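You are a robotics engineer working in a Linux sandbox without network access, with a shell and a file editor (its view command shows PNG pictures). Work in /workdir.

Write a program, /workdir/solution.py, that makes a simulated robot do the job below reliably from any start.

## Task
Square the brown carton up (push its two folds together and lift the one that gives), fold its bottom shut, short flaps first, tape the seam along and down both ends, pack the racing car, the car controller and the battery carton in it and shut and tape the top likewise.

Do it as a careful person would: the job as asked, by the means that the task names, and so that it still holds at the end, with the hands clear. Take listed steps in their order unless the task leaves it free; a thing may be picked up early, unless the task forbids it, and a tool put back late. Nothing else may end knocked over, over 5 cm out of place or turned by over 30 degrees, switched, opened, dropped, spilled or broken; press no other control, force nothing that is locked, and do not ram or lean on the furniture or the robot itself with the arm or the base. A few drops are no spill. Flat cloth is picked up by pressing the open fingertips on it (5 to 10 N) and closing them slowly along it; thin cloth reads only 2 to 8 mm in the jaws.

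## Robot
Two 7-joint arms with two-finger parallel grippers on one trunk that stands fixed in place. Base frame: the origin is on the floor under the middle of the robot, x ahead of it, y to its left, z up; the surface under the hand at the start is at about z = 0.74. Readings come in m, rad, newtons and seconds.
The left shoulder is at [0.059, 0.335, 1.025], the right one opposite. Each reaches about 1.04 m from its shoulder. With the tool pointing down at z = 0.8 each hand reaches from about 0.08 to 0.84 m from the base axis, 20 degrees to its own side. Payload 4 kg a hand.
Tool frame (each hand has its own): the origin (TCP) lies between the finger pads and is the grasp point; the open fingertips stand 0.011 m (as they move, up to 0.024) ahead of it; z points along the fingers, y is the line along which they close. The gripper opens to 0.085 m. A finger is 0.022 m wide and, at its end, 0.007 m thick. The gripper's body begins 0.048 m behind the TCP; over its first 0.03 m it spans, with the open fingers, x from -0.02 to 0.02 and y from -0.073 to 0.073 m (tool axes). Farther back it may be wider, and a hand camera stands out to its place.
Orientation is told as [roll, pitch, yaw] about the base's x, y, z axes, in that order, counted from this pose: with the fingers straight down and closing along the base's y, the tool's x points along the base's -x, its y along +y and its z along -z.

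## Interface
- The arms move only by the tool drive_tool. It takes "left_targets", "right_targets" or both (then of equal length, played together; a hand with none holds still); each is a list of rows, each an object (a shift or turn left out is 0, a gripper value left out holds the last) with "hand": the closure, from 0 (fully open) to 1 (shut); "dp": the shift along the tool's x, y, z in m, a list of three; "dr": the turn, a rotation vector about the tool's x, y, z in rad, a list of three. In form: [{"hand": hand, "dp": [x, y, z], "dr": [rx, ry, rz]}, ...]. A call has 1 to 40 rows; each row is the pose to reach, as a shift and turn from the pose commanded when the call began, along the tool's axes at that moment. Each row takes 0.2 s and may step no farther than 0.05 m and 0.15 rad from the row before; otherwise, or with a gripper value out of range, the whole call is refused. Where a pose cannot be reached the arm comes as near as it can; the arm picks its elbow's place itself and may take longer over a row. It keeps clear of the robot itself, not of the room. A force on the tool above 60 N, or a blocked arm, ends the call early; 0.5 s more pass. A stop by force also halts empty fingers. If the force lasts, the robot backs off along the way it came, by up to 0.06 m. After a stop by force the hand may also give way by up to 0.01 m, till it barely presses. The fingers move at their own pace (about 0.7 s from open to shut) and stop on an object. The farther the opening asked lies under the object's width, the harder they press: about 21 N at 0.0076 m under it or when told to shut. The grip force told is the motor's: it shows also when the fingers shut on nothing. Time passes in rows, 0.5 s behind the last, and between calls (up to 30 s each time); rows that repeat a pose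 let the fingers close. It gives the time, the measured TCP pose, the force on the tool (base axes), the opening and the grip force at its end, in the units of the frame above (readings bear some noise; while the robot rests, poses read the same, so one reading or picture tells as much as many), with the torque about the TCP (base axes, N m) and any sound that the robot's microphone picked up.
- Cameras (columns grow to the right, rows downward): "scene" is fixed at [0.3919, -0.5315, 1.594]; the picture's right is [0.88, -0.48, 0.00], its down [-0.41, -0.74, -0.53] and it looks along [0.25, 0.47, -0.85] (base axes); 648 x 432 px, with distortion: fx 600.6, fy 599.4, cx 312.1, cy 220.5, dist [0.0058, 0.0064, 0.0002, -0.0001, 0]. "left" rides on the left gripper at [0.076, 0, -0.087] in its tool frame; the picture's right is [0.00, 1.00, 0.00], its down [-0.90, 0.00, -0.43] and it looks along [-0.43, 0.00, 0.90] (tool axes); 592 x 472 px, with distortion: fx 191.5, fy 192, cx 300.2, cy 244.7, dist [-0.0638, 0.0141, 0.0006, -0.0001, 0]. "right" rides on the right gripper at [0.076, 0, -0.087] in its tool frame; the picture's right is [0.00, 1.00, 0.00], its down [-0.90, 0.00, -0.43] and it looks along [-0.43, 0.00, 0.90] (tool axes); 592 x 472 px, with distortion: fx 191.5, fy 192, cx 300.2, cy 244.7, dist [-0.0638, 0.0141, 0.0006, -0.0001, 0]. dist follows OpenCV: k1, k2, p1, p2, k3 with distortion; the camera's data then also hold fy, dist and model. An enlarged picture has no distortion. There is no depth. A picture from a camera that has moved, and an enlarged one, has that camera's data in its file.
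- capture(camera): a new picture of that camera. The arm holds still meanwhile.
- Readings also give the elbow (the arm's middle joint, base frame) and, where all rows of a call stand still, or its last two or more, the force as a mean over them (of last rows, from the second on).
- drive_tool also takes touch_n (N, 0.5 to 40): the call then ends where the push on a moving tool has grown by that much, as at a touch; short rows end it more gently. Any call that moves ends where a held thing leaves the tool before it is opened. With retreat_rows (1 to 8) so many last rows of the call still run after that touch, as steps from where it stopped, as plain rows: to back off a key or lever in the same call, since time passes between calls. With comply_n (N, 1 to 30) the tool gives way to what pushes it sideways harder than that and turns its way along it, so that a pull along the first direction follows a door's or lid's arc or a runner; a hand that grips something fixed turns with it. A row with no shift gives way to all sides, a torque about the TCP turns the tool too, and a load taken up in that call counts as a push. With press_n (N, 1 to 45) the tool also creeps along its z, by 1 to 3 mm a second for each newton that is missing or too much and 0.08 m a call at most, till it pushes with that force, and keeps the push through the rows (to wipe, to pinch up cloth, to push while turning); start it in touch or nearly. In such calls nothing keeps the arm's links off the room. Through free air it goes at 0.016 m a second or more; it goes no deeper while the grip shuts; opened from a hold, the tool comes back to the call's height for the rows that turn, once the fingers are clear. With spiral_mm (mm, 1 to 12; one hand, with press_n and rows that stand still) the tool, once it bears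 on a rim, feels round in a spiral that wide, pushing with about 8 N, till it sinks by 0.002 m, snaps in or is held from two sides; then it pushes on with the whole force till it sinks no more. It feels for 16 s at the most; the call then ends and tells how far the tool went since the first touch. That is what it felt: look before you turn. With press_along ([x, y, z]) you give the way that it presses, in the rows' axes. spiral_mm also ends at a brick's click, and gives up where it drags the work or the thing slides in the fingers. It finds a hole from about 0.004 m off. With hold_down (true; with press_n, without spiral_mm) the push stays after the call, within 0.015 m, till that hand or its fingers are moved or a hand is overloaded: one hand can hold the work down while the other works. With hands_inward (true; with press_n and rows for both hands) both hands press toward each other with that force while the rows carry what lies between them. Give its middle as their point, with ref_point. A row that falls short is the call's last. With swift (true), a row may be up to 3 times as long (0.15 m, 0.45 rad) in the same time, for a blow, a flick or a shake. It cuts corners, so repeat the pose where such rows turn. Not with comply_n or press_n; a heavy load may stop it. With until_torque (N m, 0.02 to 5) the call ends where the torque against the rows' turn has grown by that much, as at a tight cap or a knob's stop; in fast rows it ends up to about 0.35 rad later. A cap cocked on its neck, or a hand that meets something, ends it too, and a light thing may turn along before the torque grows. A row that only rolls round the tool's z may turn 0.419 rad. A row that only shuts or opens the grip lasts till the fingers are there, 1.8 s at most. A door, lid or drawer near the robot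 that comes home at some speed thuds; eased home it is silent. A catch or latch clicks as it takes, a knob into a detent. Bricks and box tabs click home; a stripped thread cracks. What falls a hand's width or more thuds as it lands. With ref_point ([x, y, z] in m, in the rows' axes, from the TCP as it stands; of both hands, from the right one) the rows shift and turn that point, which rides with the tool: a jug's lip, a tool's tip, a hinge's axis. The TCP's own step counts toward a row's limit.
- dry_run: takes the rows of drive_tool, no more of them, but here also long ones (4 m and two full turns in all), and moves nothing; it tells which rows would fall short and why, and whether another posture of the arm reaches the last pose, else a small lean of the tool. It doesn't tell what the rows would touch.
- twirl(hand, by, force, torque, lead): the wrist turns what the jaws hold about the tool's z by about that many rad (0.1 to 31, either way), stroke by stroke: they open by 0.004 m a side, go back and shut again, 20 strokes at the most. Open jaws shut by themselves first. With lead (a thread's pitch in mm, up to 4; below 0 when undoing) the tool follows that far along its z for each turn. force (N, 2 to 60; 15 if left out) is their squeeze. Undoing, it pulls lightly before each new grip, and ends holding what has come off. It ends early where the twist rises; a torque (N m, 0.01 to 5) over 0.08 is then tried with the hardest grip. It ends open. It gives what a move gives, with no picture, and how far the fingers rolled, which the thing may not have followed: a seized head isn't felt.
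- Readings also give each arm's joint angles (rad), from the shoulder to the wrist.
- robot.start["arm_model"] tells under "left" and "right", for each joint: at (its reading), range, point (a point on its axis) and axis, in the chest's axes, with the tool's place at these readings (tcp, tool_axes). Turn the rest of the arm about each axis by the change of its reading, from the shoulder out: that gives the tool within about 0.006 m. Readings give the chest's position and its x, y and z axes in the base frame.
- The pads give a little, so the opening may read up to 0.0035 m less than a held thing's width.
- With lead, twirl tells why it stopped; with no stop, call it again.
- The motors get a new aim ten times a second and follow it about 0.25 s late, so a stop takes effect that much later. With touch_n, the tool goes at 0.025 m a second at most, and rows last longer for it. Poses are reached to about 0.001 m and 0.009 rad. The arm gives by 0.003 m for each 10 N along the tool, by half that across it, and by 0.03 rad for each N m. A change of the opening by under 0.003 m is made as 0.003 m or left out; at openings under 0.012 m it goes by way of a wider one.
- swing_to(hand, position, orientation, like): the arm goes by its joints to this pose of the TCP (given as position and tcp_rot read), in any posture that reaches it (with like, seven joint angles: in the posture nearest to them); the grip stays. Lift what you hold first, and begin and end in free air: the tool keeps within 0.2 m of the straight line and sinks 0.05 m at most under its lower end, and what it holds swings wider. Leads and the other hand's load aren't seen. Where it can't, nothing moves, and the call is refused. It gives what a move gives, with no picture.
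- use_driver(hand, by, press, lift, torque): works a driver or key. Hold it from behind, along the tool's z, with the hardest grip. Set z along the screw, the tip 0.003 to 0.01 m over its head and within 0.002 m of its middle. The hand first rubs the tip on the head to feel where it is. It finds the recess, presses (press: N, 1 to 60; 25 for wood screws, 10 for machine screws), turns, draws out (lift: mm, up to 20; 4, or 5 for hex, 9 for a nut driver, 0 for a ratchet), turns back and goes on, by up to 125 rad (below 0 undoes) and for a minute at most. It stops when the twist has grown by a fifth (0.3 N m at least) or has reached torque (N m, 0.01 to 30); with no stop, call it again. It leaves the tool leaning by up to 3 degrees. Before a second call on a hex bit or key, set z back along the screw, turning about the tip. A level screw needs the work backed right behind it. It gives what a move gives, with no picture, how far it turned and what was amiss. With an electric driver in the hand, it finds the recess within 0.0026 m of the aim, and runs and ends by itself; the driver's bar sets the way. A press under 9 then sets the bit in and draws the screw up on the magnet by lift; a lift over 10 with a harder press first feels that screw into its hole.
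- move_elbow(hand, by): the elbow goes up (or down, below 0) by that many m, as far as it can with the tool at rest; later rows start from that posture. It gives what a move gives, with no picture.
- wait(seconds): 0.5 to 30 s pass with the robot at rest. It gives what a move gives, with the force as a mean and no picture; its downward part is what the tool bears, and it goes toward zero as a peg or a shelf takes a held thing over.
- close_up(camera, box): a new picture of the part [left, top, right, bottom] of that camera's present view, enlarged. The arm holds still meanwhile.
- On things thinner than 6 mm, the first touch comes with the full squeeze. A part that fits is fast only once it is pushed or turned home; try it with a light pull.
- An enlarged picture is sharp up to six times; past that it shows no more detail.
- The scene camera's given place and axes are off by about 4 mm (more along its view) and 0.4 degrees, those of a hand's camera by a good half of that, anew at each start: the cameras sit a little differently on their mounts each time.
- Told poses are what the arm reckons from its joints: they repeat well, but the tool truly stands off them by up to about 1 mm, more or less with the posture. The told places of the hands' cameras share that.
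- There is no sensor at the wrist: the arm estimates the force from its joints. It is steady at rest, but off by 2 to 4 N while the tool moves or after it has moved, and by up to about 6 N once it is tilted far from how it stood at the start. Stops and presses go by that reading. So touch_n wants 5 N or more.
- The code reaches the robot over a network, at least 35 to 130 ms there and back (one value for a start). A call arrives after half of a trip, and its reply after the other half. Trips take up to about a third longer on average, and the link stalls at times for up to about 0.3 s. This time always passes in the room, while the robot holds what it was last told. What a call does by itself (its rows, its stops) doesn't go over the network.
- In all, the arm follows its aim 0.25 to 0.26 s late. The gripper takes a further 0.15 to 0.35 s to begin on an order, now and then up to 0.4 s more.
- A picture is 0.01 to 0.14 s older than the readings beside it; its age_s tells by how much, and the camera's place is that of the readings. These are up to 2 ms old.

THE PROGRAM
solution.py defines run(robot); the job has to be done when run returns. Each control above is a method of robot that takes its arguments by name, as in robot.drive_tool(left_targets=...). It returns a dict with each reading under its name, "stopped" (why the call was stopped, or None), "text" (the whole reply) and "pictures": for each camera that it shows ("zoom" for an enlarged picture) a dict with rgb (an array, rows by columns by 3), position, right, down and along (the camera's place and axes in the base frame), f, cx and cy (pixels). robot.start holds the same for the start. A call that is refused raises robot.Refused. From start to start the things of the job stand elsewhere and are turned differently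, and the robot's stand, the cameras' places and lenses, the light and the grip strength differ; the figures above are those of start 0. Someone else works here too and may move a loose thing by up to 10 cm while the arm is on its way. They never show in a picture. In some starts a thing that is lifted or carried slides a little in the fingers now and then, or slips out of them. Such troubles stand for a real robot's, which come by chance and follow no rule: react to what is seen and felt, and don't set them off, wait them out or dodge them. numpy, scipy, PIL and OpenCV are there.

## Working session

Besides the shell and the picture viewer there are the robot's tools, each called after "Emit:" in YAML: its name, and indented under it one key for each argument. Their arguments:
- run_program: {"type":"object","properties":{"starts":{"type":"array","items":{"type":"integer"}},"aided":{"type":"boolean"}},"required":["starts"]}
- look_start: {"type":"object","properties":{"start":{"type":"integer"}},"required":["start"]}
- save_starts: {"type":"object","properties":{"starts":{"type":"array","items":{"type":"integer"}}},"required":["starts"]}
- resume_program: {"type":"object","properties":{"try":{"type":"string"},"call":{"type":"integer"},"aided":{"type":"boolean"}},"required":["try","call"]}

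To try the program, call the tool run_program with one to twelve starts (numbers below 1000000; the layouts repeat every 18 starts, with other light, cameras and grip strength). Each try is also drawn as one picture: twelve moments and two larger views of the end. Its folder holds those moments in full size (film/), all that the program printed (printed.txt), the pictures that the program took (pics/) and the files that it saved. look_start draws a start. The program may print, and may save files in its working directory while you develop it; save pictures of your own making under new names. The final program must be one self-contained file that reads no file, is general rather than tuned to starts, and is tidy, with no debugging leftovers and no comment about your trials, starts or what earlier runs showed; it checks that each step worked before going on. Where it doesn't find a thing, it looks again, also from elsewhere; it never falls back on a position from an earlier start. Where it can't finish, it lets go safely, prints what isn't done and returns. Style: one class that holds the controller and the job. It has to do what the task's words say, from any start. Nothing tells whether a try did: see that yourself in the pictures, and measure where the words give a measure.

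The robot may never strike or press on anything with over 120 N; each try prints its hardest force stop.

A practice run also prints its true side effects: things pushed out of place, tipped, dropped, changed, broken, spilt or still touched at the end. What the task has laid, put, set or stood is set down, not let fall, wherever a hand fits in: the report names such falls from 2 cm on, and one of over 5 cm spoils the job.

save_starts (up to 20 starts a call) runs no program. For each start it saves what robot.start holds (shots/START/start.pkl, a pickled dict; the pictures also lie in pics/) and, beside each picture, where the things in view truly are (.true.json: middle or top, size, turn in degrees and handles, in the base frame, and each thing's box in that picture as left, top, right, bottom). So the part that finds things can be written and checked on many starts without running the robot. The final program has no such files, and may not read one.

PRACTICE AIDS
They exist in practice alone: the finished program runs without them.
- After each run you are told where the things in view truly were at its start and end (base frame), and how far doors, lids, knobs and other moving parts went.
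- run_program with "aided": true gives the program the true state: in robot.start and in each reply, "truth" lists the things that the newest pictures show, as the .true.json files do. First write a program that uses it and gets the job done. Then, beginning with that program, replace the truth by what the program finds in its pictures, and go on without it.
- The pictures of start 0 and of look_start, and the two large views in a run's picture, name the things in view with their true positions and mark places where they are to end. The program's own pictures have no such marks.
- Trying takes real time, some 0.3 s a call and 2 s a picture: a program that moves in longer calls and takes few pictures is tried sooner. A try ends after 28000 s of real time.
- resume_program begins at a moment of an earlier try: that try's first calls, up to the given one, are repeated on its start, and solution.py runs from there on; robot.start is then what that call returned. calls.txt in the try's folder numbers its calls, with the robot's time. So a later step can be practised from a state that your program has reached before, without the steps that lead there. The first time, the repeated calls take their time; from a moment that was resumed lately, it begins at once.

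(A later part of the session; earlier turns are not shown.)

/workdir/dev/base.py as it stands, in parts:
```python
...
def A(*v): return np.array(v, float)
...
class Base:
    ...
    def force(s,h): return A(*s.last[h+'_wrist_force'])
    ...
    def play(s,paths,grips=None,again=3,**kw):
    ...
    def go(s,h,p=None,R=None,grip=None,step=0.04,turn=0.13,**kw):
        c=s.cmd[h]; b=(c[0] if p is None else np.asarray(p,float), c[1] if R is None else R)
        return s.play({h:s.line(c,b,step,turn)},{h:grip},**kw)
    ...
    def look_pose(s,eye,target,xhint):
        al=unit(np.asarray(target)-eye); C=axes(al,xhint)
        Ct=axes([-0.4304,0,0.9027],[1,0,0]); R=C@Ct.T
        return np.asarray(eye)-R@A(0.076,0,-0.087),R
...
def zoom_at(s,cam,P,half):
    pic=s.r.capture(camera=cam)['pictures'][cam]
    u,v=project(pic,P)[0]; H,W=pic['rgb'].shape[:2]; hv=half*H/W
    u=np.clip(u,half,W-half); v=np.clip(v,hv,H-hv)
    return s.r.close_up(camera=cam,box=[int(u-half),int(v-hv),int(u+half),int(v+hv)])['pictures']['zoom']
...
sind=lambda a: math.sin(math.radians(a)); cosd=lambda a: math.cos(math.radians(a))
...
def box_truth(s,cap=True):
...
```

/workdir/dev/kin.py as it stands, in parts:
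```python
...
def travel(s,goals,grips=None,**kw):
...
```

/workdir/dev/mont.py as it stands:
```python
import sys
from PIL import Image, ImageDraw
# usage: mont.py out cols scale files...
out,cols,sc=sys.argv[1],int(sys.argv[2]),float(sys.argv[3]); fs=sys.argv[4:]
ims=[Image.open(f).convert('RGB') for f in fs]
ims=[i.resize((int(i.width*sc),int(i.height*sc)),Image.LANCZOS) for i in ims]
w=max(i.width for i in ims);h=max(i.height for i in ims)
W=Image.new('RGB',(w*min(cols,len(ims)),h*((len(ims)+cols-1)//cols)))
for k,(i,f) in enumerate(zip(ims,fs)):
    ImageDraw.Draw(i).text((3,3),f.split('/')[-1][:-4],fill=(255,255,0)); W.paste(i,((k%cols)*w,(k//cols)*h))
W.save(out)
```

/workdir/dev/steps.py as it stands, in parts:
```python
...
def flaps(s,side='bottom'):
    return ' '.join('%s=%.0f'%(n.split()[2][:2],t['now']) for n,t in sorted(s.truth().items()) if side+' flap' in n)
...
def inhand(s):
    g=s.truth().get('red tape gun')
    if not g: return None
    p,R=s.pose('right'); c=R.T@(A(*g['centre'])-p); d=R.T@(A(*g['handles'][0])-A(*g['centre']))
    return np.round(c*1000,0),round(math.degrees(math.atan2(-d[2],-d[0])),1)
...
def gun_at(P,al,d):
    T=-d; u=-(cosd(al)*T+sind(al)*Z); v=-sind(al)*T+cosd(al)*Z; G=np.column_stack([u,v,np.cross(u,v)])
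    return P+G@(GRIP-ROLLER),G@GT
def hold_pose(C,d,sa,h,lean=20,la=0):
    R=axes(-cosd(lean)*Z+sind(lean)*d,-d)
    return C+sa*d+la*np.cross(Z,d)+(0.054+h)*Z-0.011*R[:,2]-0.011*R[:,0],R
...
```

```bash
cd /workdir; cat dev/kin.py dev/steps.py dev/e8.py dev/mk.sh dev/last.sh
```

```text
class Kin:
    def __init__(s,m,chest,cax):
        C=np.array(cax).T
        s.at=np.array(m['at']); s.lim=np.array(m['range'])
        s.pt=np.array(m['point'])@C.T+chest; s.ax=np.array([unit(a) for a in m['axis']])@C.T
        s.p=C@np.array(m['tcp'])+chest
        u,_,vt=np.linalg.svd(C@np.array(m['tool_axes']).T); s.R=u@vt
        s.K=[np.array([[0,-a[2],a[1]],[a[2],0,-a[0]],[-a[1],a[0],0]]) for a in s.ax]; s.K2=[k@k for k in s.K]
    def fk(s,q):
        R=np.eye(3); t=np.zeros(3); P=np.empty((7,3)); W=np.empty((7,3)); I=np.eye(3)
        for i in range(7):
            P[i]=R@s.pt[i]+t; W[i]=R@s.ax[i]; d=q[i]-s.at[i]
            Ri=I+math.sin(d)*s.K[i]+(1-math.cos(d))*s.K2[i]
            t=t+R@(s.pt[i]-Ri@s.pt[i]); R=R@Ri
        return R@s.p+t,R@s.R,P,W
    def ik(s,p,R,q0,margin=0.05,it=60):
        q=np.array(q0,float); lo,hi=s.lim[:,0]+margin,s.lim[:,1]-margin
        for _ in range(it):
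            pp,RR,P,W=s.fk(q)
            e=np.r_[p-pp,0.3*Rot.from_matrix(R@RR.T).as_rotvec()]
            n=np.linalg.norm(e)
            if n<2e-4: break
            J=np.vstack([np.cross(W,pp-P).T,0.3*W.T])
            dq=J.T@np.linalg.solve(J@J.T+(1e-4+0.02*n*n)*np.eye(6),e)
            stuck=((q<=lo)&(dq<0))|((q>=hi)&(dq>0))
            if stuck.any():
                J[:,stuck]=0; dq=J.T@np.linalg.solve(J@J.T+(1e-4+0.02*n*n)*np.eye(6),e)
            q=np.clip(q+dq*min(1,0.5/max(abs(dq).max(),1e-9)),lo,hi)
        return q,n
    def best(s,p,R,q0):
        out=[]
        for d7 in (0,-2,-4,2,4):
            for d3 in (0,0.6):
                q=np.array(q0,float); q[6]=np.clip(q[6]+d7,-2.9,2.9); q[2]+=d3
                q,n=s.ik(p,R,q,0.1)
                if n<1e-3: out.append((np.abs(q-q0)@A(1,1,1,1,1,1,0.2),q))
        return min(out,key=lambda x:x[0])[1] if out else None
def swing(s,h,p,R,like=None):
    if not hasattr(s,'kin'):
        st=s.r.start; s.kin={k:Kin(st['arm_model'][k],A(*st['chest position']),st['chest axes']) for k in ('left','right')}
    q=s.kin[h].best(np.asarray(p),R,A(*s.last[h+'_joint angles']) if like is None else like)
    if q is None: print('no ik',p); return False
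    try: s.last=s.r.swing_to(hand=h,position=list(map(float,p)),orientation=Rot.from_matrix(R@R0.T).as_euler('xyz').tolist(),like=q.tolist())
    except s.r.Refused as e: print('refused',e); return False
    s.note(); s.sync(h); print('swing',q,s.last[h+'_joint angles']); return True
def kins(s):
    if not hasattr(s,'kin'):
        st=s.r.start; s.kin={k:Kin(st['arm_model'][k],A(*st['chest position']),st['chest axes']) for k in ('left','right')}
    return s.kin
def arc(a,b,n,extra=0):
    """poses from a to b: tool z by the shortest way, the roll about it by the short way plus extra turns"""
    w=np.cross(a[1][:,2],b[1][:,2]); sw=math.atan2(np.linalg.norm(w),a[1][:,2]@b[1][:,2]); w=w/max(np.linalg.norm(w),1e-9)*sw
    M=(rv(w)@a[1]).T@b[1]; roll=math.atan2(M[1,0],M[0,0]); roll-=extra*2*math.pi*np.sign(roll or 1)
    if n is None: return max(1,math.ceil(np.linalg.norm(b[0]-a[0])/0.04),math.ceil(math.hypot(sw,roll)/0.135))
    return [(a[0]+(b[0]-a[0])*k/n,rv(w*k/n)@a[1]@rz(roll*k/n)) for k in range(1,n+1)]
def travel(s,goals,grips=None,**kw):
    K=kins(s); pick={}
    for h,b in goals.items():
        a=s.cmd[h]; b=(a[0] if b[0] is None else np.asarray(b[0],float),a[1] if b[1] is None else b[1]); best=None
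        for extra in (0,1):
            n=arc(a,b,None,extra); q=A(*s.last[h+'_joint angles']); bad=0
            for p,R in arc(a,b,max(2,n//3),extra):
                q,e=K[h].ik(p,R,q,0.03,25); bad=max(bad,e)
            cost=bad*100+max(0,abs(q[6])-2.6)+0.02*extra
            if best is None or cost<best[0]: best=(cost,b,extra,n,bad)
            if cost<0.03: break
        if best[4]>0.003: print('travel',h,'short by',best[4])
        pick[h]=best
    n=max(v[3] for v in pick.values())
    return s.play({h:arc(s.cmd[h],v[1],n,v[2]) for h,v in pick.items()},grips,**kw)
def blog(s,tag):
    b=box_truth(s,False); print(tag,'t%.1f'%s.last['t'],b and (b[0],round(math.degrees(math.atan2(b[1][1],b[1][0])),1),b[3],float(b[4])),*['%s F%s'%(h[0],s.force(h)) for h in ('left','right')])
def flaps(s,side='bottom'):
    return ' '.join('%s=%.0f'%(n.split()[2][:2],t['now']) for n,t in sorted(s.truth().items()) if side+' flap' in n)
def stand_up(s,W):
    C,d,e,ax,th=box_truth(s); d=unit(d*A(1,1,0)); n=np.cross(d,Z)
    g=0.06; t=18
    def hand(sg,gap,sh=0*Z,ang=0):
        R=axes(-sg*cosd(t)*d+sind(t)*n,n)
        p=C+0.028*Z+sg*(0.1235+gap)*d-tip_len(g)*R[:,2]+0.011*R[:,0]
        Q=rv(d*math.radians(ang))
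        return C+Q@(p-C)+sh,Q@R
    s.go('right',s.cmd['right'][0]+0.06*Z)
    travel(s,{'left':hand(1,0.05,0.17*Z),'right':hand(-1,0.05,0.17*Z)},{'left':closure(g),'right':closure(g)})
    s.go2(hand(1,0.03),hand(-1,0.03)); gap=-0.012
    s.go2(hand(1,gap),hand(-1,gap),step=0.007)
    up=W-C+0.042*Z
    s.go2(hand(1,gap,0.09*Z),hand(-1,gap,0.09*Z),step=0.02)
    sh=lambda k:0.09*Z+(up-0.09*Z)*k/18
    s.play({'left':[hand(1,gap,sh(k),k*5) for k in range(1,19)],'right':[hand(-1,gap,sh(k),k*5) for k in range(1,19)]}); blog(s,'turn')
    s.go2(hand(1,gap,W-C+0.002*Z,90),hand(-1,gap,W-C+0.002*Z,90),step=0.008)
    s.go2(hand(1,0.03,W-C,90),hand(-1,0.03,W-C,90),step=0.007)
    print(s.last['left_joint angles'],s.last['right_joint angles'])
    s.go2(hand(1,0.09,W-C+0.2*Z,90),hand(-1,0.09,W-C+0.2*Z,90)); blog(s,'stood')
def pinch_pose(C,a,phi=0,up=0):
    d=dirn(a); l=np.cross(Z,d); f=cosd(phi)*Z-sind(phi)*l
    return C+0.0868*l+0.0505*Z+(0.073+up)*f,axes(-f,d)
def yaw_box(s,W,a1):
    C,d,e,ax,th=box_truth(s); a0=math.atan2(d[1],d[0]); sk=0.085*cosd(th)*d
    travel(s,{'left':pinch_pose(C+sk,a0,0,0.06),'right':(A(0.5,-0.45,1.08),rpy(0,0,math.radians(-165)))},{'left':closure(0.05),'right':1})
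    s.go('left',*pinch_pose(C+sk,a0)); s.play({'left':[s.cmd['left']]},{'left':1}); print('pinch',s.last['left_grip_width'],s.last['left_joint angles'])
    if s.last['left_grip_width']<0.0005 and abs(box_truth(s,False)[0]-C).max()>0.02: raise SystemExit('missed')
    s.play({'left':[pinch_pose(C+sk+(W-C)*k/20,a0+(a1-a0)*k/20) for k in range(1,21)]}); blog(s,'yawed')
    s.play({'left':[s.cmd['left']]},{'left':closure(0.04)}); s.go('left',s.cmd['left'][0]+0.06*Z)
def short_flaps(s):
    C,d,e,ax,th=box_truth(s,False); l=np.cross(Z,d); R=axes(-Z,d)
    def tipat(sg,phi,r=0.06,gap=0):
        i=-sg*d; H=C+sg*0.12*d+0.047*Z
        P=H+r*(sind(phi)*i+cosd(phi)*Z)+(0.0035+gap)*(-cosd(phi)*i+sind(phi)*Z)
        return P-np.interp(phi,[80,100],[0.011,-0.011])*i+0.0242*Z,R
    for sg in (1,-1):
        p,_=tipat(sg,0,gap=0.015)
        travel(s,{'right':(p+0.06*Z,R)}); s.go('right',p)
        for f0,f1 in ((0,45),(45,90),(90,120),(120,135)):
            s.play({'right':[tipat(sg,f) for f in np.linspace(f0,f1,8)[1:]]}); print('phi',f1,flaps(s),s.force('right'))
        s.play({'right':[tipat(sg,f) for f in np.linspace(135,55,11)[1:]]}); s.go('right',s.cmd['right'][0]*A(1,1,0)+1.06*Z); box_truth(s); blog(s,'rest '+flaps(s))
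def fold_pair(s,hinge_s,hinge_z,i_left,C,Rs,r=0.06):
    def tipat(h,phi,gap=0):
        i=i_left*(1 if h=='left' else -1); H=C-hinge_s*i+hinge_z*Z; R=Rs[h]
        P=H+r*(sind(phi)*i+cosd(phi)*Z)+(0.0035+gap)*(-cosd(phi)*i+sind(phi)*Z)
        nrm=cosd(phi)*i-sind(phi)*Z
        off=0.011*np.clip(nrm@R[:,0]*6,-1,1)*R[:,0]+0.007*np.clip(nrm@R[:,1]*6,-1,1)*R[:,1]
        return P-off-0.0242*R[:,2],R
    return tipat
def short_pair(s,tops=(120,135)):
    C,d,e,ax,th=box_truth(s); d=d*np.sign(d[1]); t=8
    Rs={'left':axes(-cosd(t)*Z-sind(t)*d,d),'right':axes(-cosd(t)*Z+sind(t)*d,-d)}
    tip=fold_pair(s,0.12,0.047,-d,C,Rs); HS=('left','right')
    travel(s,{h:(tip(h,0,0.02)[0]+0.06*Z,Rs[h]) for h in HS},{'left':1,'right':1}); s.go2(tip('left',0,0.02),tip('right',0,0.02))
    def sweep(f0,f1):
        s.play({h:[tip(h,f) for f in np.linspace(f0,f1,int(abs(f1-f0)/6)+2)[1:]] for h in HS}); blog(s,'phi%d '%f1+flaps(s))
    sweep(0,45); sweep(45,90); sweep(90,30); a=30
    for top in tops:
        sweep(a,top); sweep(top,50); a=50
    s.go2(*[(s.cmd[h][0]*A(1,1,0)+1.07*Z,None) for h in HS]); box_truth(s); blog(s,'rest '+flaps(s))
def long_pair(s):
    C,d,e,ax,th=box_truth(s); d=d*np.sign(d[0]); l=np.cross(Z,d); t=20; HS=('left','right')
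    Rs={'left':axes(-cosd(t)*Z-sind(t)*l,l),'right':axes(-cosd(t)*Z+sind(t)*l,-l)}
    tip=fold_pair(s,0.085,0.0505,-l,C,Rs,0.045)
    s.go('left',s.cmd['left'][0]+0.06*l)
    travel(s,{h:(tip(h,0,0.02)[0]+0.09*Z,Rs[h]) for h in HS},{'left':1,'right':1}); s.go2(tip('left',0,0.02),tip('right',0,0.02))
    def sweep(f0,f1):
        s.play({h:[tip(h,f) for f in np.linspace(f0,f1,int(abs(f1-f0)/5)+2)[1:]] for h in HS}); blog(s,'phi%d '%f1+flaps(s))
    a=-5
    for b in (10,20,30,45,60,75,90,95,30):
        sweep(a,b); a=b
        if np.linalg.norm(s.force('left'))>30: break
    box_truth(s); blog(s,'rest '+flaps(s))
def flap_tip(H,i,R,phi,r,gap=0):
    P=H+r*(sind(phi)*i+cosd(phi)*Z)+(0.0035+gap)*(-cosd(phi)*i+sind(phi)*Z); nrm=cosd(phi)*i-sind(phi)*Z
    off=0.011*np.clip(nrm@R[:,0]*6,-1,1)*R[:,0]+0.007*np.clip(nrm@R[:,1]*6,-1,1)*R[:,1]
    return P-off-0.0242*R[:,2],R
def long_flaps(s):
    C,d,e,ax,th=box_truth(s); d=d*np.sign(d[0]); l=np.cross(Z,d); top=C+0.0505*Z
    RA=axes(-cosd(10)*Z-sind(10)*l,-l); A_=lambda h:(top+0.025*l+(h+0.002)*Z-0.011*RA[:,2],RA)
    RB=axes(-Z+0.45*l+0.3*d,-l); HB=top-0.085*l-0.085*d
    rr=lambda f:np.interp(f,[0,45,90],[0.078,0.055,0.05])
    travel(s,{'left':A_(0.11),'right':(flap_tip(HB,l,RB,0,0.078,0.04)[0]+0.04*Z,RB)},{'left':0,'right':1})
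    s.go('left',*A_(0.04)); s.go('left',*A_(-0.006),step=0.01); box_truth(s); blog(s,'held '+flaps(s))
    s.go('right',*flap_tip(HB,l,RB,0,0.078,0.012)); a=-3
    for b in (10,25,45,70,92):
        s.play({'right':[flap_tip(HB,l,RB,f,rr(f)) for f in np.linspace(a,b,int((b-a)/5)+2)[1:]]}); blog(s,'phi%d '%b+flaps(s)); a=b
    s.go('left',*A_(0.13)); blog(s,'A up '+flaps(s))
    s.go('right',s.cmd['right'][0]-0.002*Z)
    RC=axes(-Z-0.45*l,l); HC=top+0.085*l+0.05*d
    s.go('left',s.cmd['left'][0]+0.1*l)
    travel(s,{'left':(flap_tip(HC,-l,RC,0,0.078,0.03)[0]+0.05*Z,RC)},{'left':1}); s.go('left',*flap_tip(HC,-l,RC,0,0.078,0.012)); a=-3
    for b in (25,50,70,92):
        s.play({'left':[flap_tip(HC,-l,RC,f,rr(f)) for f in np.linspace(a,b,int((b-a)/5)+2)[1:]]}); blog(s,'phi%d '%b+flaps(s)); a=b
    s.play({'left':[flap_tip(HC,-l,RC,f,0.05) for f in np.linspace(90,25,12)],'right':[flap_tip(HB,l,RB,f,0.05) for f in np.linspace(90,25,12)]}); blog(s,'rest '+flaps(s))
    s.go2((s.cmd['left'][0]+0.08*Z,None),(s.cmd['right'][0]+0.08*Z-0.2*l,None)); box_truth(s); blog(s,'rest '+flaps(s))
GRIP=A(-0.038,-0.0175,0); ROLLER=A(0.1415,-0.05,0.0); GT=np.diag([1.0,-1.0,-1.0])
def inhand(s):
    g=s.truth().get('red tape gun')
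    if not g: return None
    p,R=s.pose('right'); c=R.T@(A(*g['centre'])-p); d=R.T@(A(*g['handles'][0])-A(*g['centre']))
    return np.round(c*1000,0),round(math.degrees(math.atan2(-d[2],-d[0])),1)
def take_gun(s,c,a):
    G0=rz(a); heel=A(0.1415,-0.062,-0.029)
    def at(hp,G): return hp+G@(GRIP-heel),G@GT
    h0=c+G0@heel; p,R=at(h0,G0)
    travel(s,{'right':(p+0.12*Z,R)},{'right':0.3}); s.go('right',p); s.play({'right':[s.cmd['right']]},{'right':1}); print('grip',s.last['right_grip_width'],s.last['right_grip_force'])
    h1=A(0.63,-0.53,0.74); a1=math.radians(10)
    s.play({'right':[at(h0+(h1-h0)*k/20+0.0005*Z,rz(a+(a1-a)*k/20)@rv(X*math.radians(np.interp(k,[0,6,20],[0,8,62])))) for k in range(1,21)]})
    s.go('right',s.cmd['right'][0]+0.1*Z,step=0.02)
    r=s.r.capture(camera='right'); s.last=dict(s.last,truth=r['truth']); print('inhand',inhand(s))
def gun_at(P,al,d):
    T=-d; u=-(cosd(al)*T+sind(al)*Z); v=-sind(al)*T+cosd(al)*Z; G=np.column_stack([u,v,np.cross(u,v)])
    return P+G@(GRIP-ROLLER),G@GT
def hold_pose(C,d,sa,h,lean=20,la=0):
    R=axes(-cosd(lean)*Z+sind(lean)*d,-d)
    return C+sa*d+la*np.cross(Z,d)+(0.054+h)*Z-0.011*R[:,2]-0.011*R[:,0],R
def hold_flaps(s,a1):
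    C,d,e,ax,th=box_truth(s); d=d*np.sign(d[0]); a0=math.atan2(d[1],d[0])
    travel(s,{'left':hold_pose(C,d,-0.06,0.11)},{'left':0}); s.go('left',*hold_pose(C,d,-0.06,0.06)); s.go('left',*hold_pose(C,d,-0.06,-0.007),step=0.012); blog(s,'held '+flaps(s))
    s.play({'left':[hold_pose(C,dirn(a0+(a1-a0)*k/6),-0.06,-0.007) for k in range(1,7)]}); box_truth(s); blog(s,'turned '+flaps(s))
def run(robot):
    s=Base(robot)
    take_gun(s,A(0.591,-0.563,0.769),math.radians(28))
    hold_flaps(s,math.radians(15))
    C,d,e,ax,th=box_truth(s,False); d=d*np.sign(d[0]); l=np.cross(Z,d); top=C+0.054*Z
    P=top+0.1355*d-0.05*Z
    travel(s,{'right':gun_at(P+0.04*d-0.2*l+0.02*Z,80,d)}); s.go('right',*gun_at(P+0.03*d,90,d)); 
    r=s.r.capture(camera='right'); s.last=dict(s.last,truth=r['truth']); print('inhand',inhand(s),s.last['right_joint angles'],(s.pose('right')[0]-s.cmd['right'][0])*1000)
    s.go('right',*gun_at(P,90,d),step=0.01); blog(s,'touch')
    s.go('right',*gun_at(P-0.007*d,90,d),step=0.005); blog(s,'press'); robot.capture(camera='right')
    s.go('right',*gun_at(P-0.007*d+0.045*Z,90,d),step=0.008); blog(s,'up'); robot.capture(camera='right')
    K=top+0.1235*d
    s.play({'right':[gun_at(K+(0.012-np.interp(f,[0,90],[0.007,0.003]))*(cosd(f)*d+sind(f)*Z),90,d) for f in (0,30,60,90)]+[gun_at(K+0.009*Z-0.01*k*d,90,d) for k in range(1,10)]}); blog(s,'top '+flaps(s))
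    robot.capture(camera='right'); robot.capture(camera='left'); robot.capture(camera='scene')
#!/bin/bash
cd /workdir; cat dev/base.py "$@" > solution.py
#!/bin/bash
# montage of last n pics of newest run
cd /workdir; D=$(ls -d runs/* | tail -n 1); python3 dev/mont.py tmp/m.png ${2:-3} ${3:-1} $(ls $D/pics/*.png | tail -n $1); tail -n 1 $D/calls.txt; date
```

```bash
cd /workdir; ls runs/031_start13 runs/031_start13/pics runs/031_start13/film; cat runs/031_start13/calls.txt | tail -n 30; tail -n 30 runs/031_start13/printed.txt; cat dev/e6.py
```

```text
runs/031_start13:
calls.txt
film
film.png
pics
printed.txt
solution.py

runs/031_start13/film:
00_129s.png
01_136s.png
02_144s.png
03_153s.png
04_164s.png
05_165s.png
06_178s.png
07_189s.png
08_191s.png
09_203s.png
10_203s.png
11_203s.png

runs/031_start13/pics:
129_scene.json
129_scene.png
136_right.json
136_right.png
137_scene.json
137_scene.png
143_scene.json
143_scene.png
146_right.json
146_right.png
149_right.json
149_right.png
151_right.json
151_right.png
154_right.json
154_right.png
155_left.json
155_left.png
156_scene.json
156_scene.png
90 157.3 s drive_tool
91 158.9 s drive_tool
92 160.6 s drive_tool
93 163.6 s drive_tool
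94 165.3 s drive_tool
95 165.4 s capture
96 168.8 s drive_tool
97 170.2 s drive_tool
98 171.8 s drive_tool
99 176.5 s drive_tool
100 178.1 s drive_tool
101 178.2 s capture
102 178.2 s capture
103 186.3 s drive_tool
104 187.2 s drive_tool
105 189.0 s drive_tool
106 190.8 s drive_tool
107 190.9 s capture
108 193.9 s drive_tool
109 195.8 s drive_tool
110 195.8 s capture
111 197.0 s drive_tool
112 198.0 s drive_tool
113 198.1 s capture
114 199.8 s drive_tool
115 199.9 s capture
116 203.1 s drive_tool
117 203.2 s capture
118 203.3 s capture
119 203.4 s capture
grip 0.022 23.0
inhand (array([ 37., -17.,   1.]), 1.5)
held ba=83 fr=84 le=89 ri=89 t189.0 (array([ 0.4906, -0.164 ,  0.876 ]), 4.9, array([0., 0., 1.]), 89.9) l F[ 1.3 -0.8 12.4] r F[-0.8  1.8 -5.1]
turned ba=84 fr=88 le=90 ri=90 t190.8 (array([ 0.4884, -0.17  ,  0.876 ]), 4.8, array([0., 0., 1.]), 91.9) l F[ 1.2  2.1 11.8] r F[-2.3  2.5 -4.4]
inhand (array([ 38., -17.,   1.]), 1.5) [-0.421, 1.241, -0.675, 0.859, -0.895, 1.553, -1.215] [0.323 0.662 0.4  ]
touch t197.0 (array([ 0.4883, -0.17  ,  0.876 ]), 4.8, array([0., 0., 1.]), 91.9) l F[ 1.3  1.7 11.6] r F[ 0.1  2.6 -3.8]
press t198.0 (array([ 0.4883, -0.17  ,  0.876 ]), 4.8, array([0., 0., 1.]), 91.9) l F[ 0.9  1.9 11.8] r F[ 3.7  2.4 -3.5]
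up t199.8 (array([ 0.4883, -0.17  ,  0.876 ]), 4.8, array([0., 0., 1.]), 92.0) l F[ 0.8  1.6 11.6] r F[ 3.9  3.7 -5.6]
top ba=85 fr=90 le=90 ri=90 t203.1 (array([ 0.4882, -0.1703,  0.876 ]), 5.0, array([0., 0., 1.]), 92.1) l F[ 1.5  0.9 10.1] r F[1.2 2.2 8.1]
def run(robot):
    s=Base(robot)
    c,a=flat_pose(s.truth()); d=dirn(a); n=np.cross(d,Z); c=c+0.74*Z
    H=c-0.035*d+0.0035*Z
    def FR(th): return H+0.17*(-cosd(th)*d+sind(th)*Z)
    def left(th,pre,lift=0,g=0.06):
        t=np.interp(th,[20,70],[0,30])
        R=axes(-sind(t)*d-cosd(t)*Z,d); h=0.001+0.022*sind(t)
        E=c+(0.205-pre+0.0035*sind(th))*d+(h+lift)*Z-(h-0.001)*cosd(th)/sind(th)*d
        return E+0.011*R[:,0]-tip_len(g)*R[:,2],R
    g=0.0853
    def right(th,pre,press,lift=0):
        t=np.interp(th,[2,30,60,90,150,175],[12,12,15,15,8,0])
        R=axes(sind(t)*d-cosd(t)*Z,n); y=cosd(t)*d+sind(t)*Z
        K=FR(th)-0.0035*(sind(th)*d+cosd(th)*Z)
        ez=max(FR(th)[2]+0.0035-g*sind(t)-press,0.743)
        E=K+(ez-K[2])*Z+(K[2]-ez)*min(math.tan(math.radians(t)),cosd(th)/sind(th))*d+pre*d
        return E+g/2*y-tip_len(g)*R[:,2]+lift*Z,R
    s.go2((A(0.45,0.15,0.92),rpy(0,0,2.3)),(A(0.48,-0.36,0.88),rpy(0,0,-1.5)))
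    s.go2(left(2,-0.012,0.08),right(2,-0.012,0,0.08),{'left':closure(0.06),'right':0})
    s.go2(left(2,-0.012,0.01),right(2,-0.012,0,0.01)); s.go2(left(2,-0.012),right(2,-0.012,0)); brief(s,'down')
    s.go2(left(2,0.027),right(2,0.027,-0.005),step=0.008); brief(s,'squeeze')
    pre=lambda th: np.interp(th,[2,7,20,40,70,90],[0.027,0.027,0.008,0.003,0.001,0.0])
    def sweep(t0,t1,both=True,press=-0.005,p=None):
        ths=np.linspace(t0,t1,int(abs(t1-t0)/2.5)+1)[1:]
        P={'right':[right(t,pre(t) if p is None else p,press) for t in ths]}
        if both: P['left']=[left(t,pre(t) if p is None else 0) for t in ths]
        s.play(P); brief(s,'th%d'%t1)
    for t0,t1 in ((2,20),(20,60),(60,75),(75,90)): sweep(t0,t1)
    robot.capture(camera='scene')
    for t0 in (90,80,70,60,50,40): sweep(t0,t0-10,p=0)
    sweep(30,70,p=0); sweep(70,90)
    s.go('right',*right(90,0,0.004)); brief(s,'press')
    s.go('left',s.cmd['left'][0]+0.04*d+0.02*Z); s.go('left',s.cmd['left'][0]+0.15*d+0.2*Z); brief(s,'away')
    for t0,t1 in ((90,110),(110,130),(130,150)): sweep(t0,t1,False,0.003)
    robot.capture(camera='scene')
    for k in range(6):
        s.go('right',s.cmd['right'][0]+0.016*Z-0.004*d,step=0.004); brief(s,'lift')
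    s.go('right',s.cmd['right'][0]-0.1*d+0.06*Z); brief(s,'free'); s.carton()
    robot.capture(camera='scene')
```

View /workdir/start0/pics/000_scene.png

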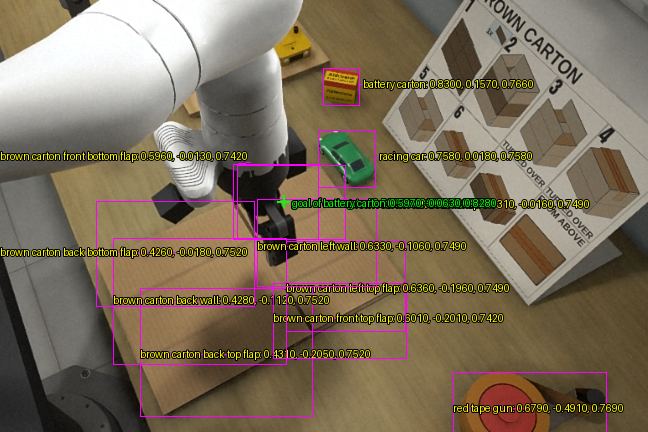

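```bash
cd /workdir; D=runs/031_start13/pics; python3 dev/mont.py tmp/m.png 2 1.3 $D/149_right.png $D/151_right.png $D/154_right.png $D/155_left.png
```

```text
(no output)
```

View /workdir/tmp/m.png

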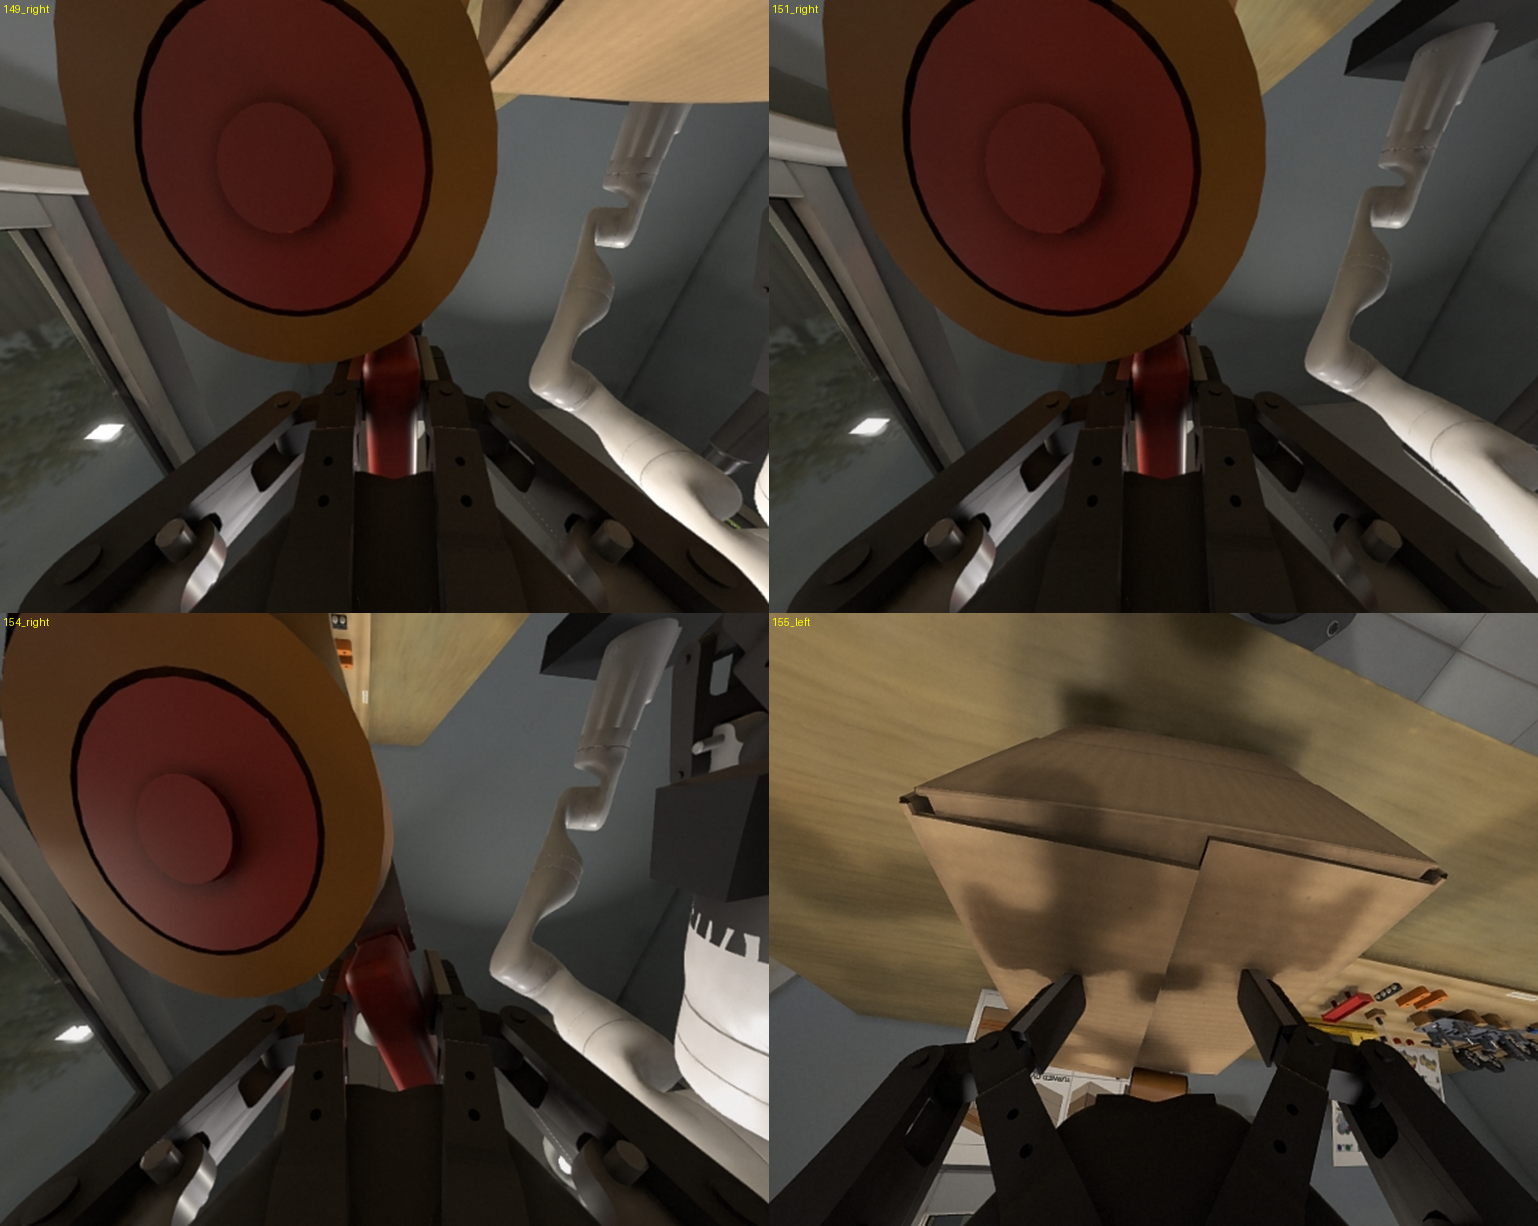

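View /workdir/runs/031_start13/film.png

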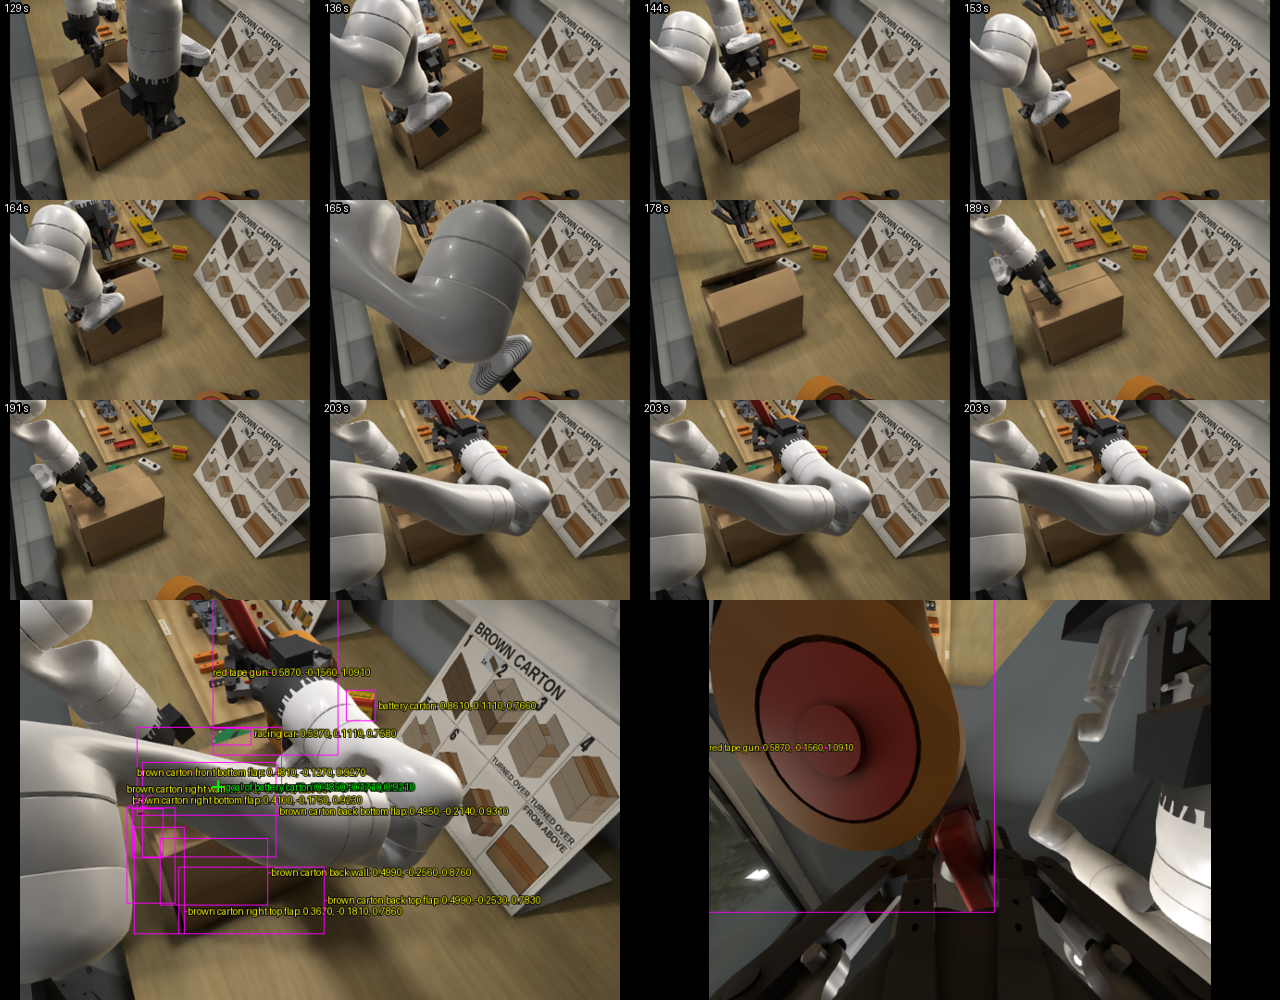

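```bash
cd /workdir; cat > dev/e9.py <<'EOF'
def ih(s):
    r=s.r.capture(camera='right'); s.last=dict(s.last,truth=r['truth']); return inhand(s)
def glog(s,tag):
    print(tag,'t%.1f'%s.last['t'],flaps(s),'L',s.force('left'),'R',s.force('right'),'M',A(*s.last['right_moment']),'w',s.last['right_grip_width'],inhand(s))
def run(robot):
    s=Base(robot)
    C,d,e,ax,th=box_truth(s); d=d*np.sign(d[0]); l=np.cross(Z,d); top=C+0.054*Z
    s.go('left',*hold_pose(C,d,-0.06,0.02)); s.go('left',*hold_pose(C,d,-0.06,-0.012),step=0.012); box_truth(s); glog(s,'held')
    P=top+0.1355*d-0.055*Z
    s.go('right',*gun_at(P,90,d),step=0.01); glog(s,'touch')
    s.go('right',*gun_at(P-0.009*d,90,d),step=0.005); glog(s,'press')
    s.go('right',*gun_at(P-0.009*d+0.05*Z,90,d),step=0.008); ih(s); glog(s,'up')
    K=top+0.1235*d
    arc=lambda f:gun_at(K+(0.012-np.interp(f,[0,45,90],[0.007,0.0,0.001]))*(cosd(f)*d+sind(f)*Z),90,d)
    s.play({'right':[arc(f) for f in (0,20,40)]}); glog(s,'c40')
    s.play({'right':[arc(f) for f in (60,75,90)]}); glog(s,'c90')
    for k in (0.02,0.05,0.08):
        s.go('right',*gun_at(K+0.009*Z-k*d,90,d),step=0.008); glog(s,'top%.2f'%k)
    ih(s); glog(s,'ih')
    s.go('left',s.cmd['left'][0]+0.03*Z,step=0.01); glog(s,'left up')
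    s.go('left',s.cmd['left'][0]+0.1*l+0.03*Z)
    travel(s,{'left':s.look_pose(top+0.17*l+0.1*d+0.1*Z,top+0.1*d,Z)}); zoom_at(s,'left',top+0.1*d,90); glog(s,'look')
    for k in (0.12,0.16):
        s.go('right',*gun_at(K+0.009*Z-k*d,90,d),step=0.008); glog(s,'top%.2f'%k)
    zoom_at(s,'left',top+0.05*d,130)
EOF
dev/mk.sh dev/kin.py dev/steps.py dev/e9.py
```

```text
(no output)
```

Emit:
resume_program:
  try: "031_start13"
  call: 110
  aided: true

```text
start 13: the program ran to its end; ended at 220 s after 24 calls; force stops 0; side effects: parcel front bottom is still touched; picture: runs/032_start13/film.png
truly, at the start (base frame, m): brown carton middle [0.652, -0.14, 0.742], turned -82.0 degrees; racing car middle [0.596, 0.073, 0.758], turned 126.0 degrees; brown carton inside top [0.608, -0.146, 0.828], turned -82.0 degrees; car controller middle [0.718, 0.102, 0.756], turned 115.0 degrees; battery carton middle [0.861, 0.111, 0.766], turned 143.0 degrees; brown carton back bottom flap middle [0.584, -0.321, 0.752], turned to 0.0 degrees (shut 90.0, open 0.0); brown carton front bottom flap middle [0.559, -0.153, 0.742], turned to 0.0 degrees (shut 90.0, open 0.0); brown carton left bottom flap middle [0.558, -0.118, 0.749], turned to 0.0 degrees (shut 90.0, open 0.0); brown carton right bottom flap middle [0.593, -0.356, 0.745], turned to -0.0 degrees (shut 90.0, open 0.0); brown carton back wall middle [0.677, -0.308, 0.752], turned to 178.0 degrees (shut 90.0, open 0.0); brown carton left wall middle [0.647, -0.105, 0.749], turned to 2.0 degrees (shut 90.0, open 0.0); brown carton right wall middle [0.682, -0.343, 0.745], turned to 2.0 degrees (shut 90.0, open 0.0); spoiler middle [0.665, 0.255, 0.771], turned -90.0 degrees; lamp bar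 middle [0.62, 0.328, 0.76], turned -90.0 degrees; brown carton back top flap middle [0.77, -0.294, 0.752], turned to 0.0 degrees (shut 90.0, open 0.0); brown carton left top flap middle [0.736, -0.092, 0.749], turned to 0.0 degrees (shut 90.0, open 0.0)
truly, at the end (base frame, m): brown carton middle [0.563, -0.068, 0.876], turned 176.0 degrees; car controller middle [0.718, 0.102, 0.756], turned 115.0 degrees; battery carton middle [0.861, 0.111, 0.766], turned 143.0 degrees; brown carton front bottom flap middle [0.561, -0.107, 0.946], turned to 63.9 degrees (shut 90.0, open 0.0); brown carton left bottom flap middle [0.635, -0.159, 0.924], turned to 88.9 degrees (shut 90.0, open 0.0); brown carton right bottom flap middle [0.477, -0.151, 0.924], turned to 88.5 degrees (shut 90.0, open 0.0); brown carton back bottom flap middle [0.551, -0.207, 0.953], turned to 52.7 degrees (shut 90.0, open 0.0); brown carton front top flap middle [0.564, -0.067, 0.783], turned to -1.8 degrees (shut 90.0, open 0.0); brown carton back wall middle [0.549, -0.241, 0.876], turned to 91.4 degrees (shut 90.0, open 0.0); brown carton right top flap middle [0.434, -0.147, 0.787], turned to -0.0 degrees (shut 90.0, open 0.0); brown carton back top flap middle [0.549, -0.24, 0.783], turned to 1.4 degrees (shut 90.0, open 0.0); red tape gun middle [0.764, -0.242, 0.769], turned -125.0 degrees; spoiler middle [0.665, 0.255, 0.771], turned -90.0 degrees; carton leaflet middle [0.948, -0.23, 0.873], turned -93.0 degrees
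truly, parts that move: brown carton back bottom flap turns from 90 (shut) to 0 (open) degrees: 0 at the start, 0 to 90.3 on the way, 52.7 at the end; brown carton front bottom flap turns from 90 (shut) to 0 (open) degrees: 0 at the start, 0 to 90.3 on the way, 63.9 at the end; brown carton left bottom flap turns from 90 (shut) to 0 (open) degrees: 0 at the start, 0 to 90 on the way, 88.9 at the end; brown carton right bottom flap turns from 90 (shut) to 0 (open) degrees: -0 at the start, -0 to 90 on the way, 88.5 at the end; brown carton back wall turns from 90 (shut) to 0 (open) degrees: 178 at the start, 88.1 to 178 on the way, 91.4 at the end; brown carton left wall turns from 90 (shut) to 0 (open) degrees: 2 at the start, 2 to 91.9 on the way, 88.6 at the end; brown carton right wall turns from 90 (shut) to 0 (open) degrees: 2 at the start, 2 to 91.9 on the way, 88.6 at the end; brown carton back top flap turns from 90 (shut) to 0 (open) degrees: 0 at the start, -0.5 to 3.9 on the way, 1.4 at the end
held t198.7 ba=90 fr=90 le=90 ri=90 L [ 1.1  0.4 18.4] R [0.9 2.8 0.2] M [-0.36 -0.33 -0.03] w 0.0 (array([291., -71., -96.]), -90.0)
touch t199.9 ba=90 fr=90 le=90 ri=90 L [ 0.7  0.3 18.5] R [-0.8  3.  -0.3] M [-0.14 -0.2  -0.21] w 0.0 (array([ 286., -101.,  -94.]), -90.0)
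press t200.9 ba=90 fr=90 le=90 ri=90 L [ 0.8  0.1 18.4] R [-0.1  4.2  1.3] M [-0.36 -0.19 -0.08] w 0.0 (array([ 285., -110.,  -94.]), -90.0)
up t203.1 ba=90 fr=90 le=90 ri=90 L [ 0.8  0.3 18.3] R [-0.6  3.1 -1.8] M [ 0.06 -0.3  -0.41] w 0.0 (array([ 336., -109.,  -94.]), -90.0)
c40 t204.3 ba=90 fr=90 le=90 ri=90 L [ 0.8  0.1 18.2] R [ 1.6  2.8 -0.2] M [-0.27 -0.17 -0.06] w 0.0 (array([ 348., -104.,  -94.]), -90.0)
c90 t205.5 ba=90 fr=90 le=90 ri=90 L [ 0.7  0.4 18.3] R [ 0.8  1.9 -0.8] M [-0.02 -0.1   0.05] w 0.0 (array([ 352., -112.,  -93.]), -90.0)
top0.02 t206.7 ba=90 fr=90 le=90 ri=90 L [ 0.8  0.2 18.1] R [ 0.   3.2 -0.1] M [-0.04 -0.18 -0.02] w 0.0 (array([ 349., -133.,  -94.]), -90.0)
top0.05 t208.0 ba=90 fr=90 le=90 ri=90 L [ 0.7  0.4 18.5] R [-0.5  3.6  0. ] M [-0.09 -0.24 -0.25] w 0.0 (array([ 349., -163.,  -94.]), -90.0)
top0.08 t209.4 ba=90 fr=90 le=90 ri=90 L [ 0.8  0.2 18.3] R [ 0.7  2.3 -0.4] M [ 0.   -0.21 -0.05] w 0.0 (array([ 350., -192.,  -94.]), -90.0)
ih t209.4 ba=90 fr=90 le=90 ri=90 L [ 0.8  0.2 18.3] R [ 0.7  2.3 -0.4] M [ 0.   -0.21 -0.05] w 0.0 (array([ 350., -192.,  -94.]), -90.0)
left up t210.9 ba=68 fr=70 le=89 ri=89 L [ 1.5 -0.1  3.4] R [ 0.7  2.4 -0.5] M [ 0.01 -0.2  -0.05] w 0.0 (array([ 349., -192.,  -94.]), -90.0)
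NOTE t211.9 ['stopped in row 3 (left hand): the held thing left the tool; the commanded pose is now the measured one']
look t216.9 ba=53 fr=64 le=89 ri=88 L [-2.1  0.   3.1] R [1.  3.8 0. ] M [-0.12 -0.31 -0.03] w 0.0 None
top0.12 t218.6 ba=53 fr=64 le=89 ri=88 L [-0.8 -0.1  3.1] R [-0.6  2.5 -1.4] M [ 0.13 -0.24 -0.22] w 0.0 None
top0.16 t220.2 ba=53 fr=64 le=89 ri=88 L [-1.1 -0.1  3.2] R [ 3.1  2.9 -1.4] M [ 0.04 -0.08  0.3 ] w 0.0 None
```

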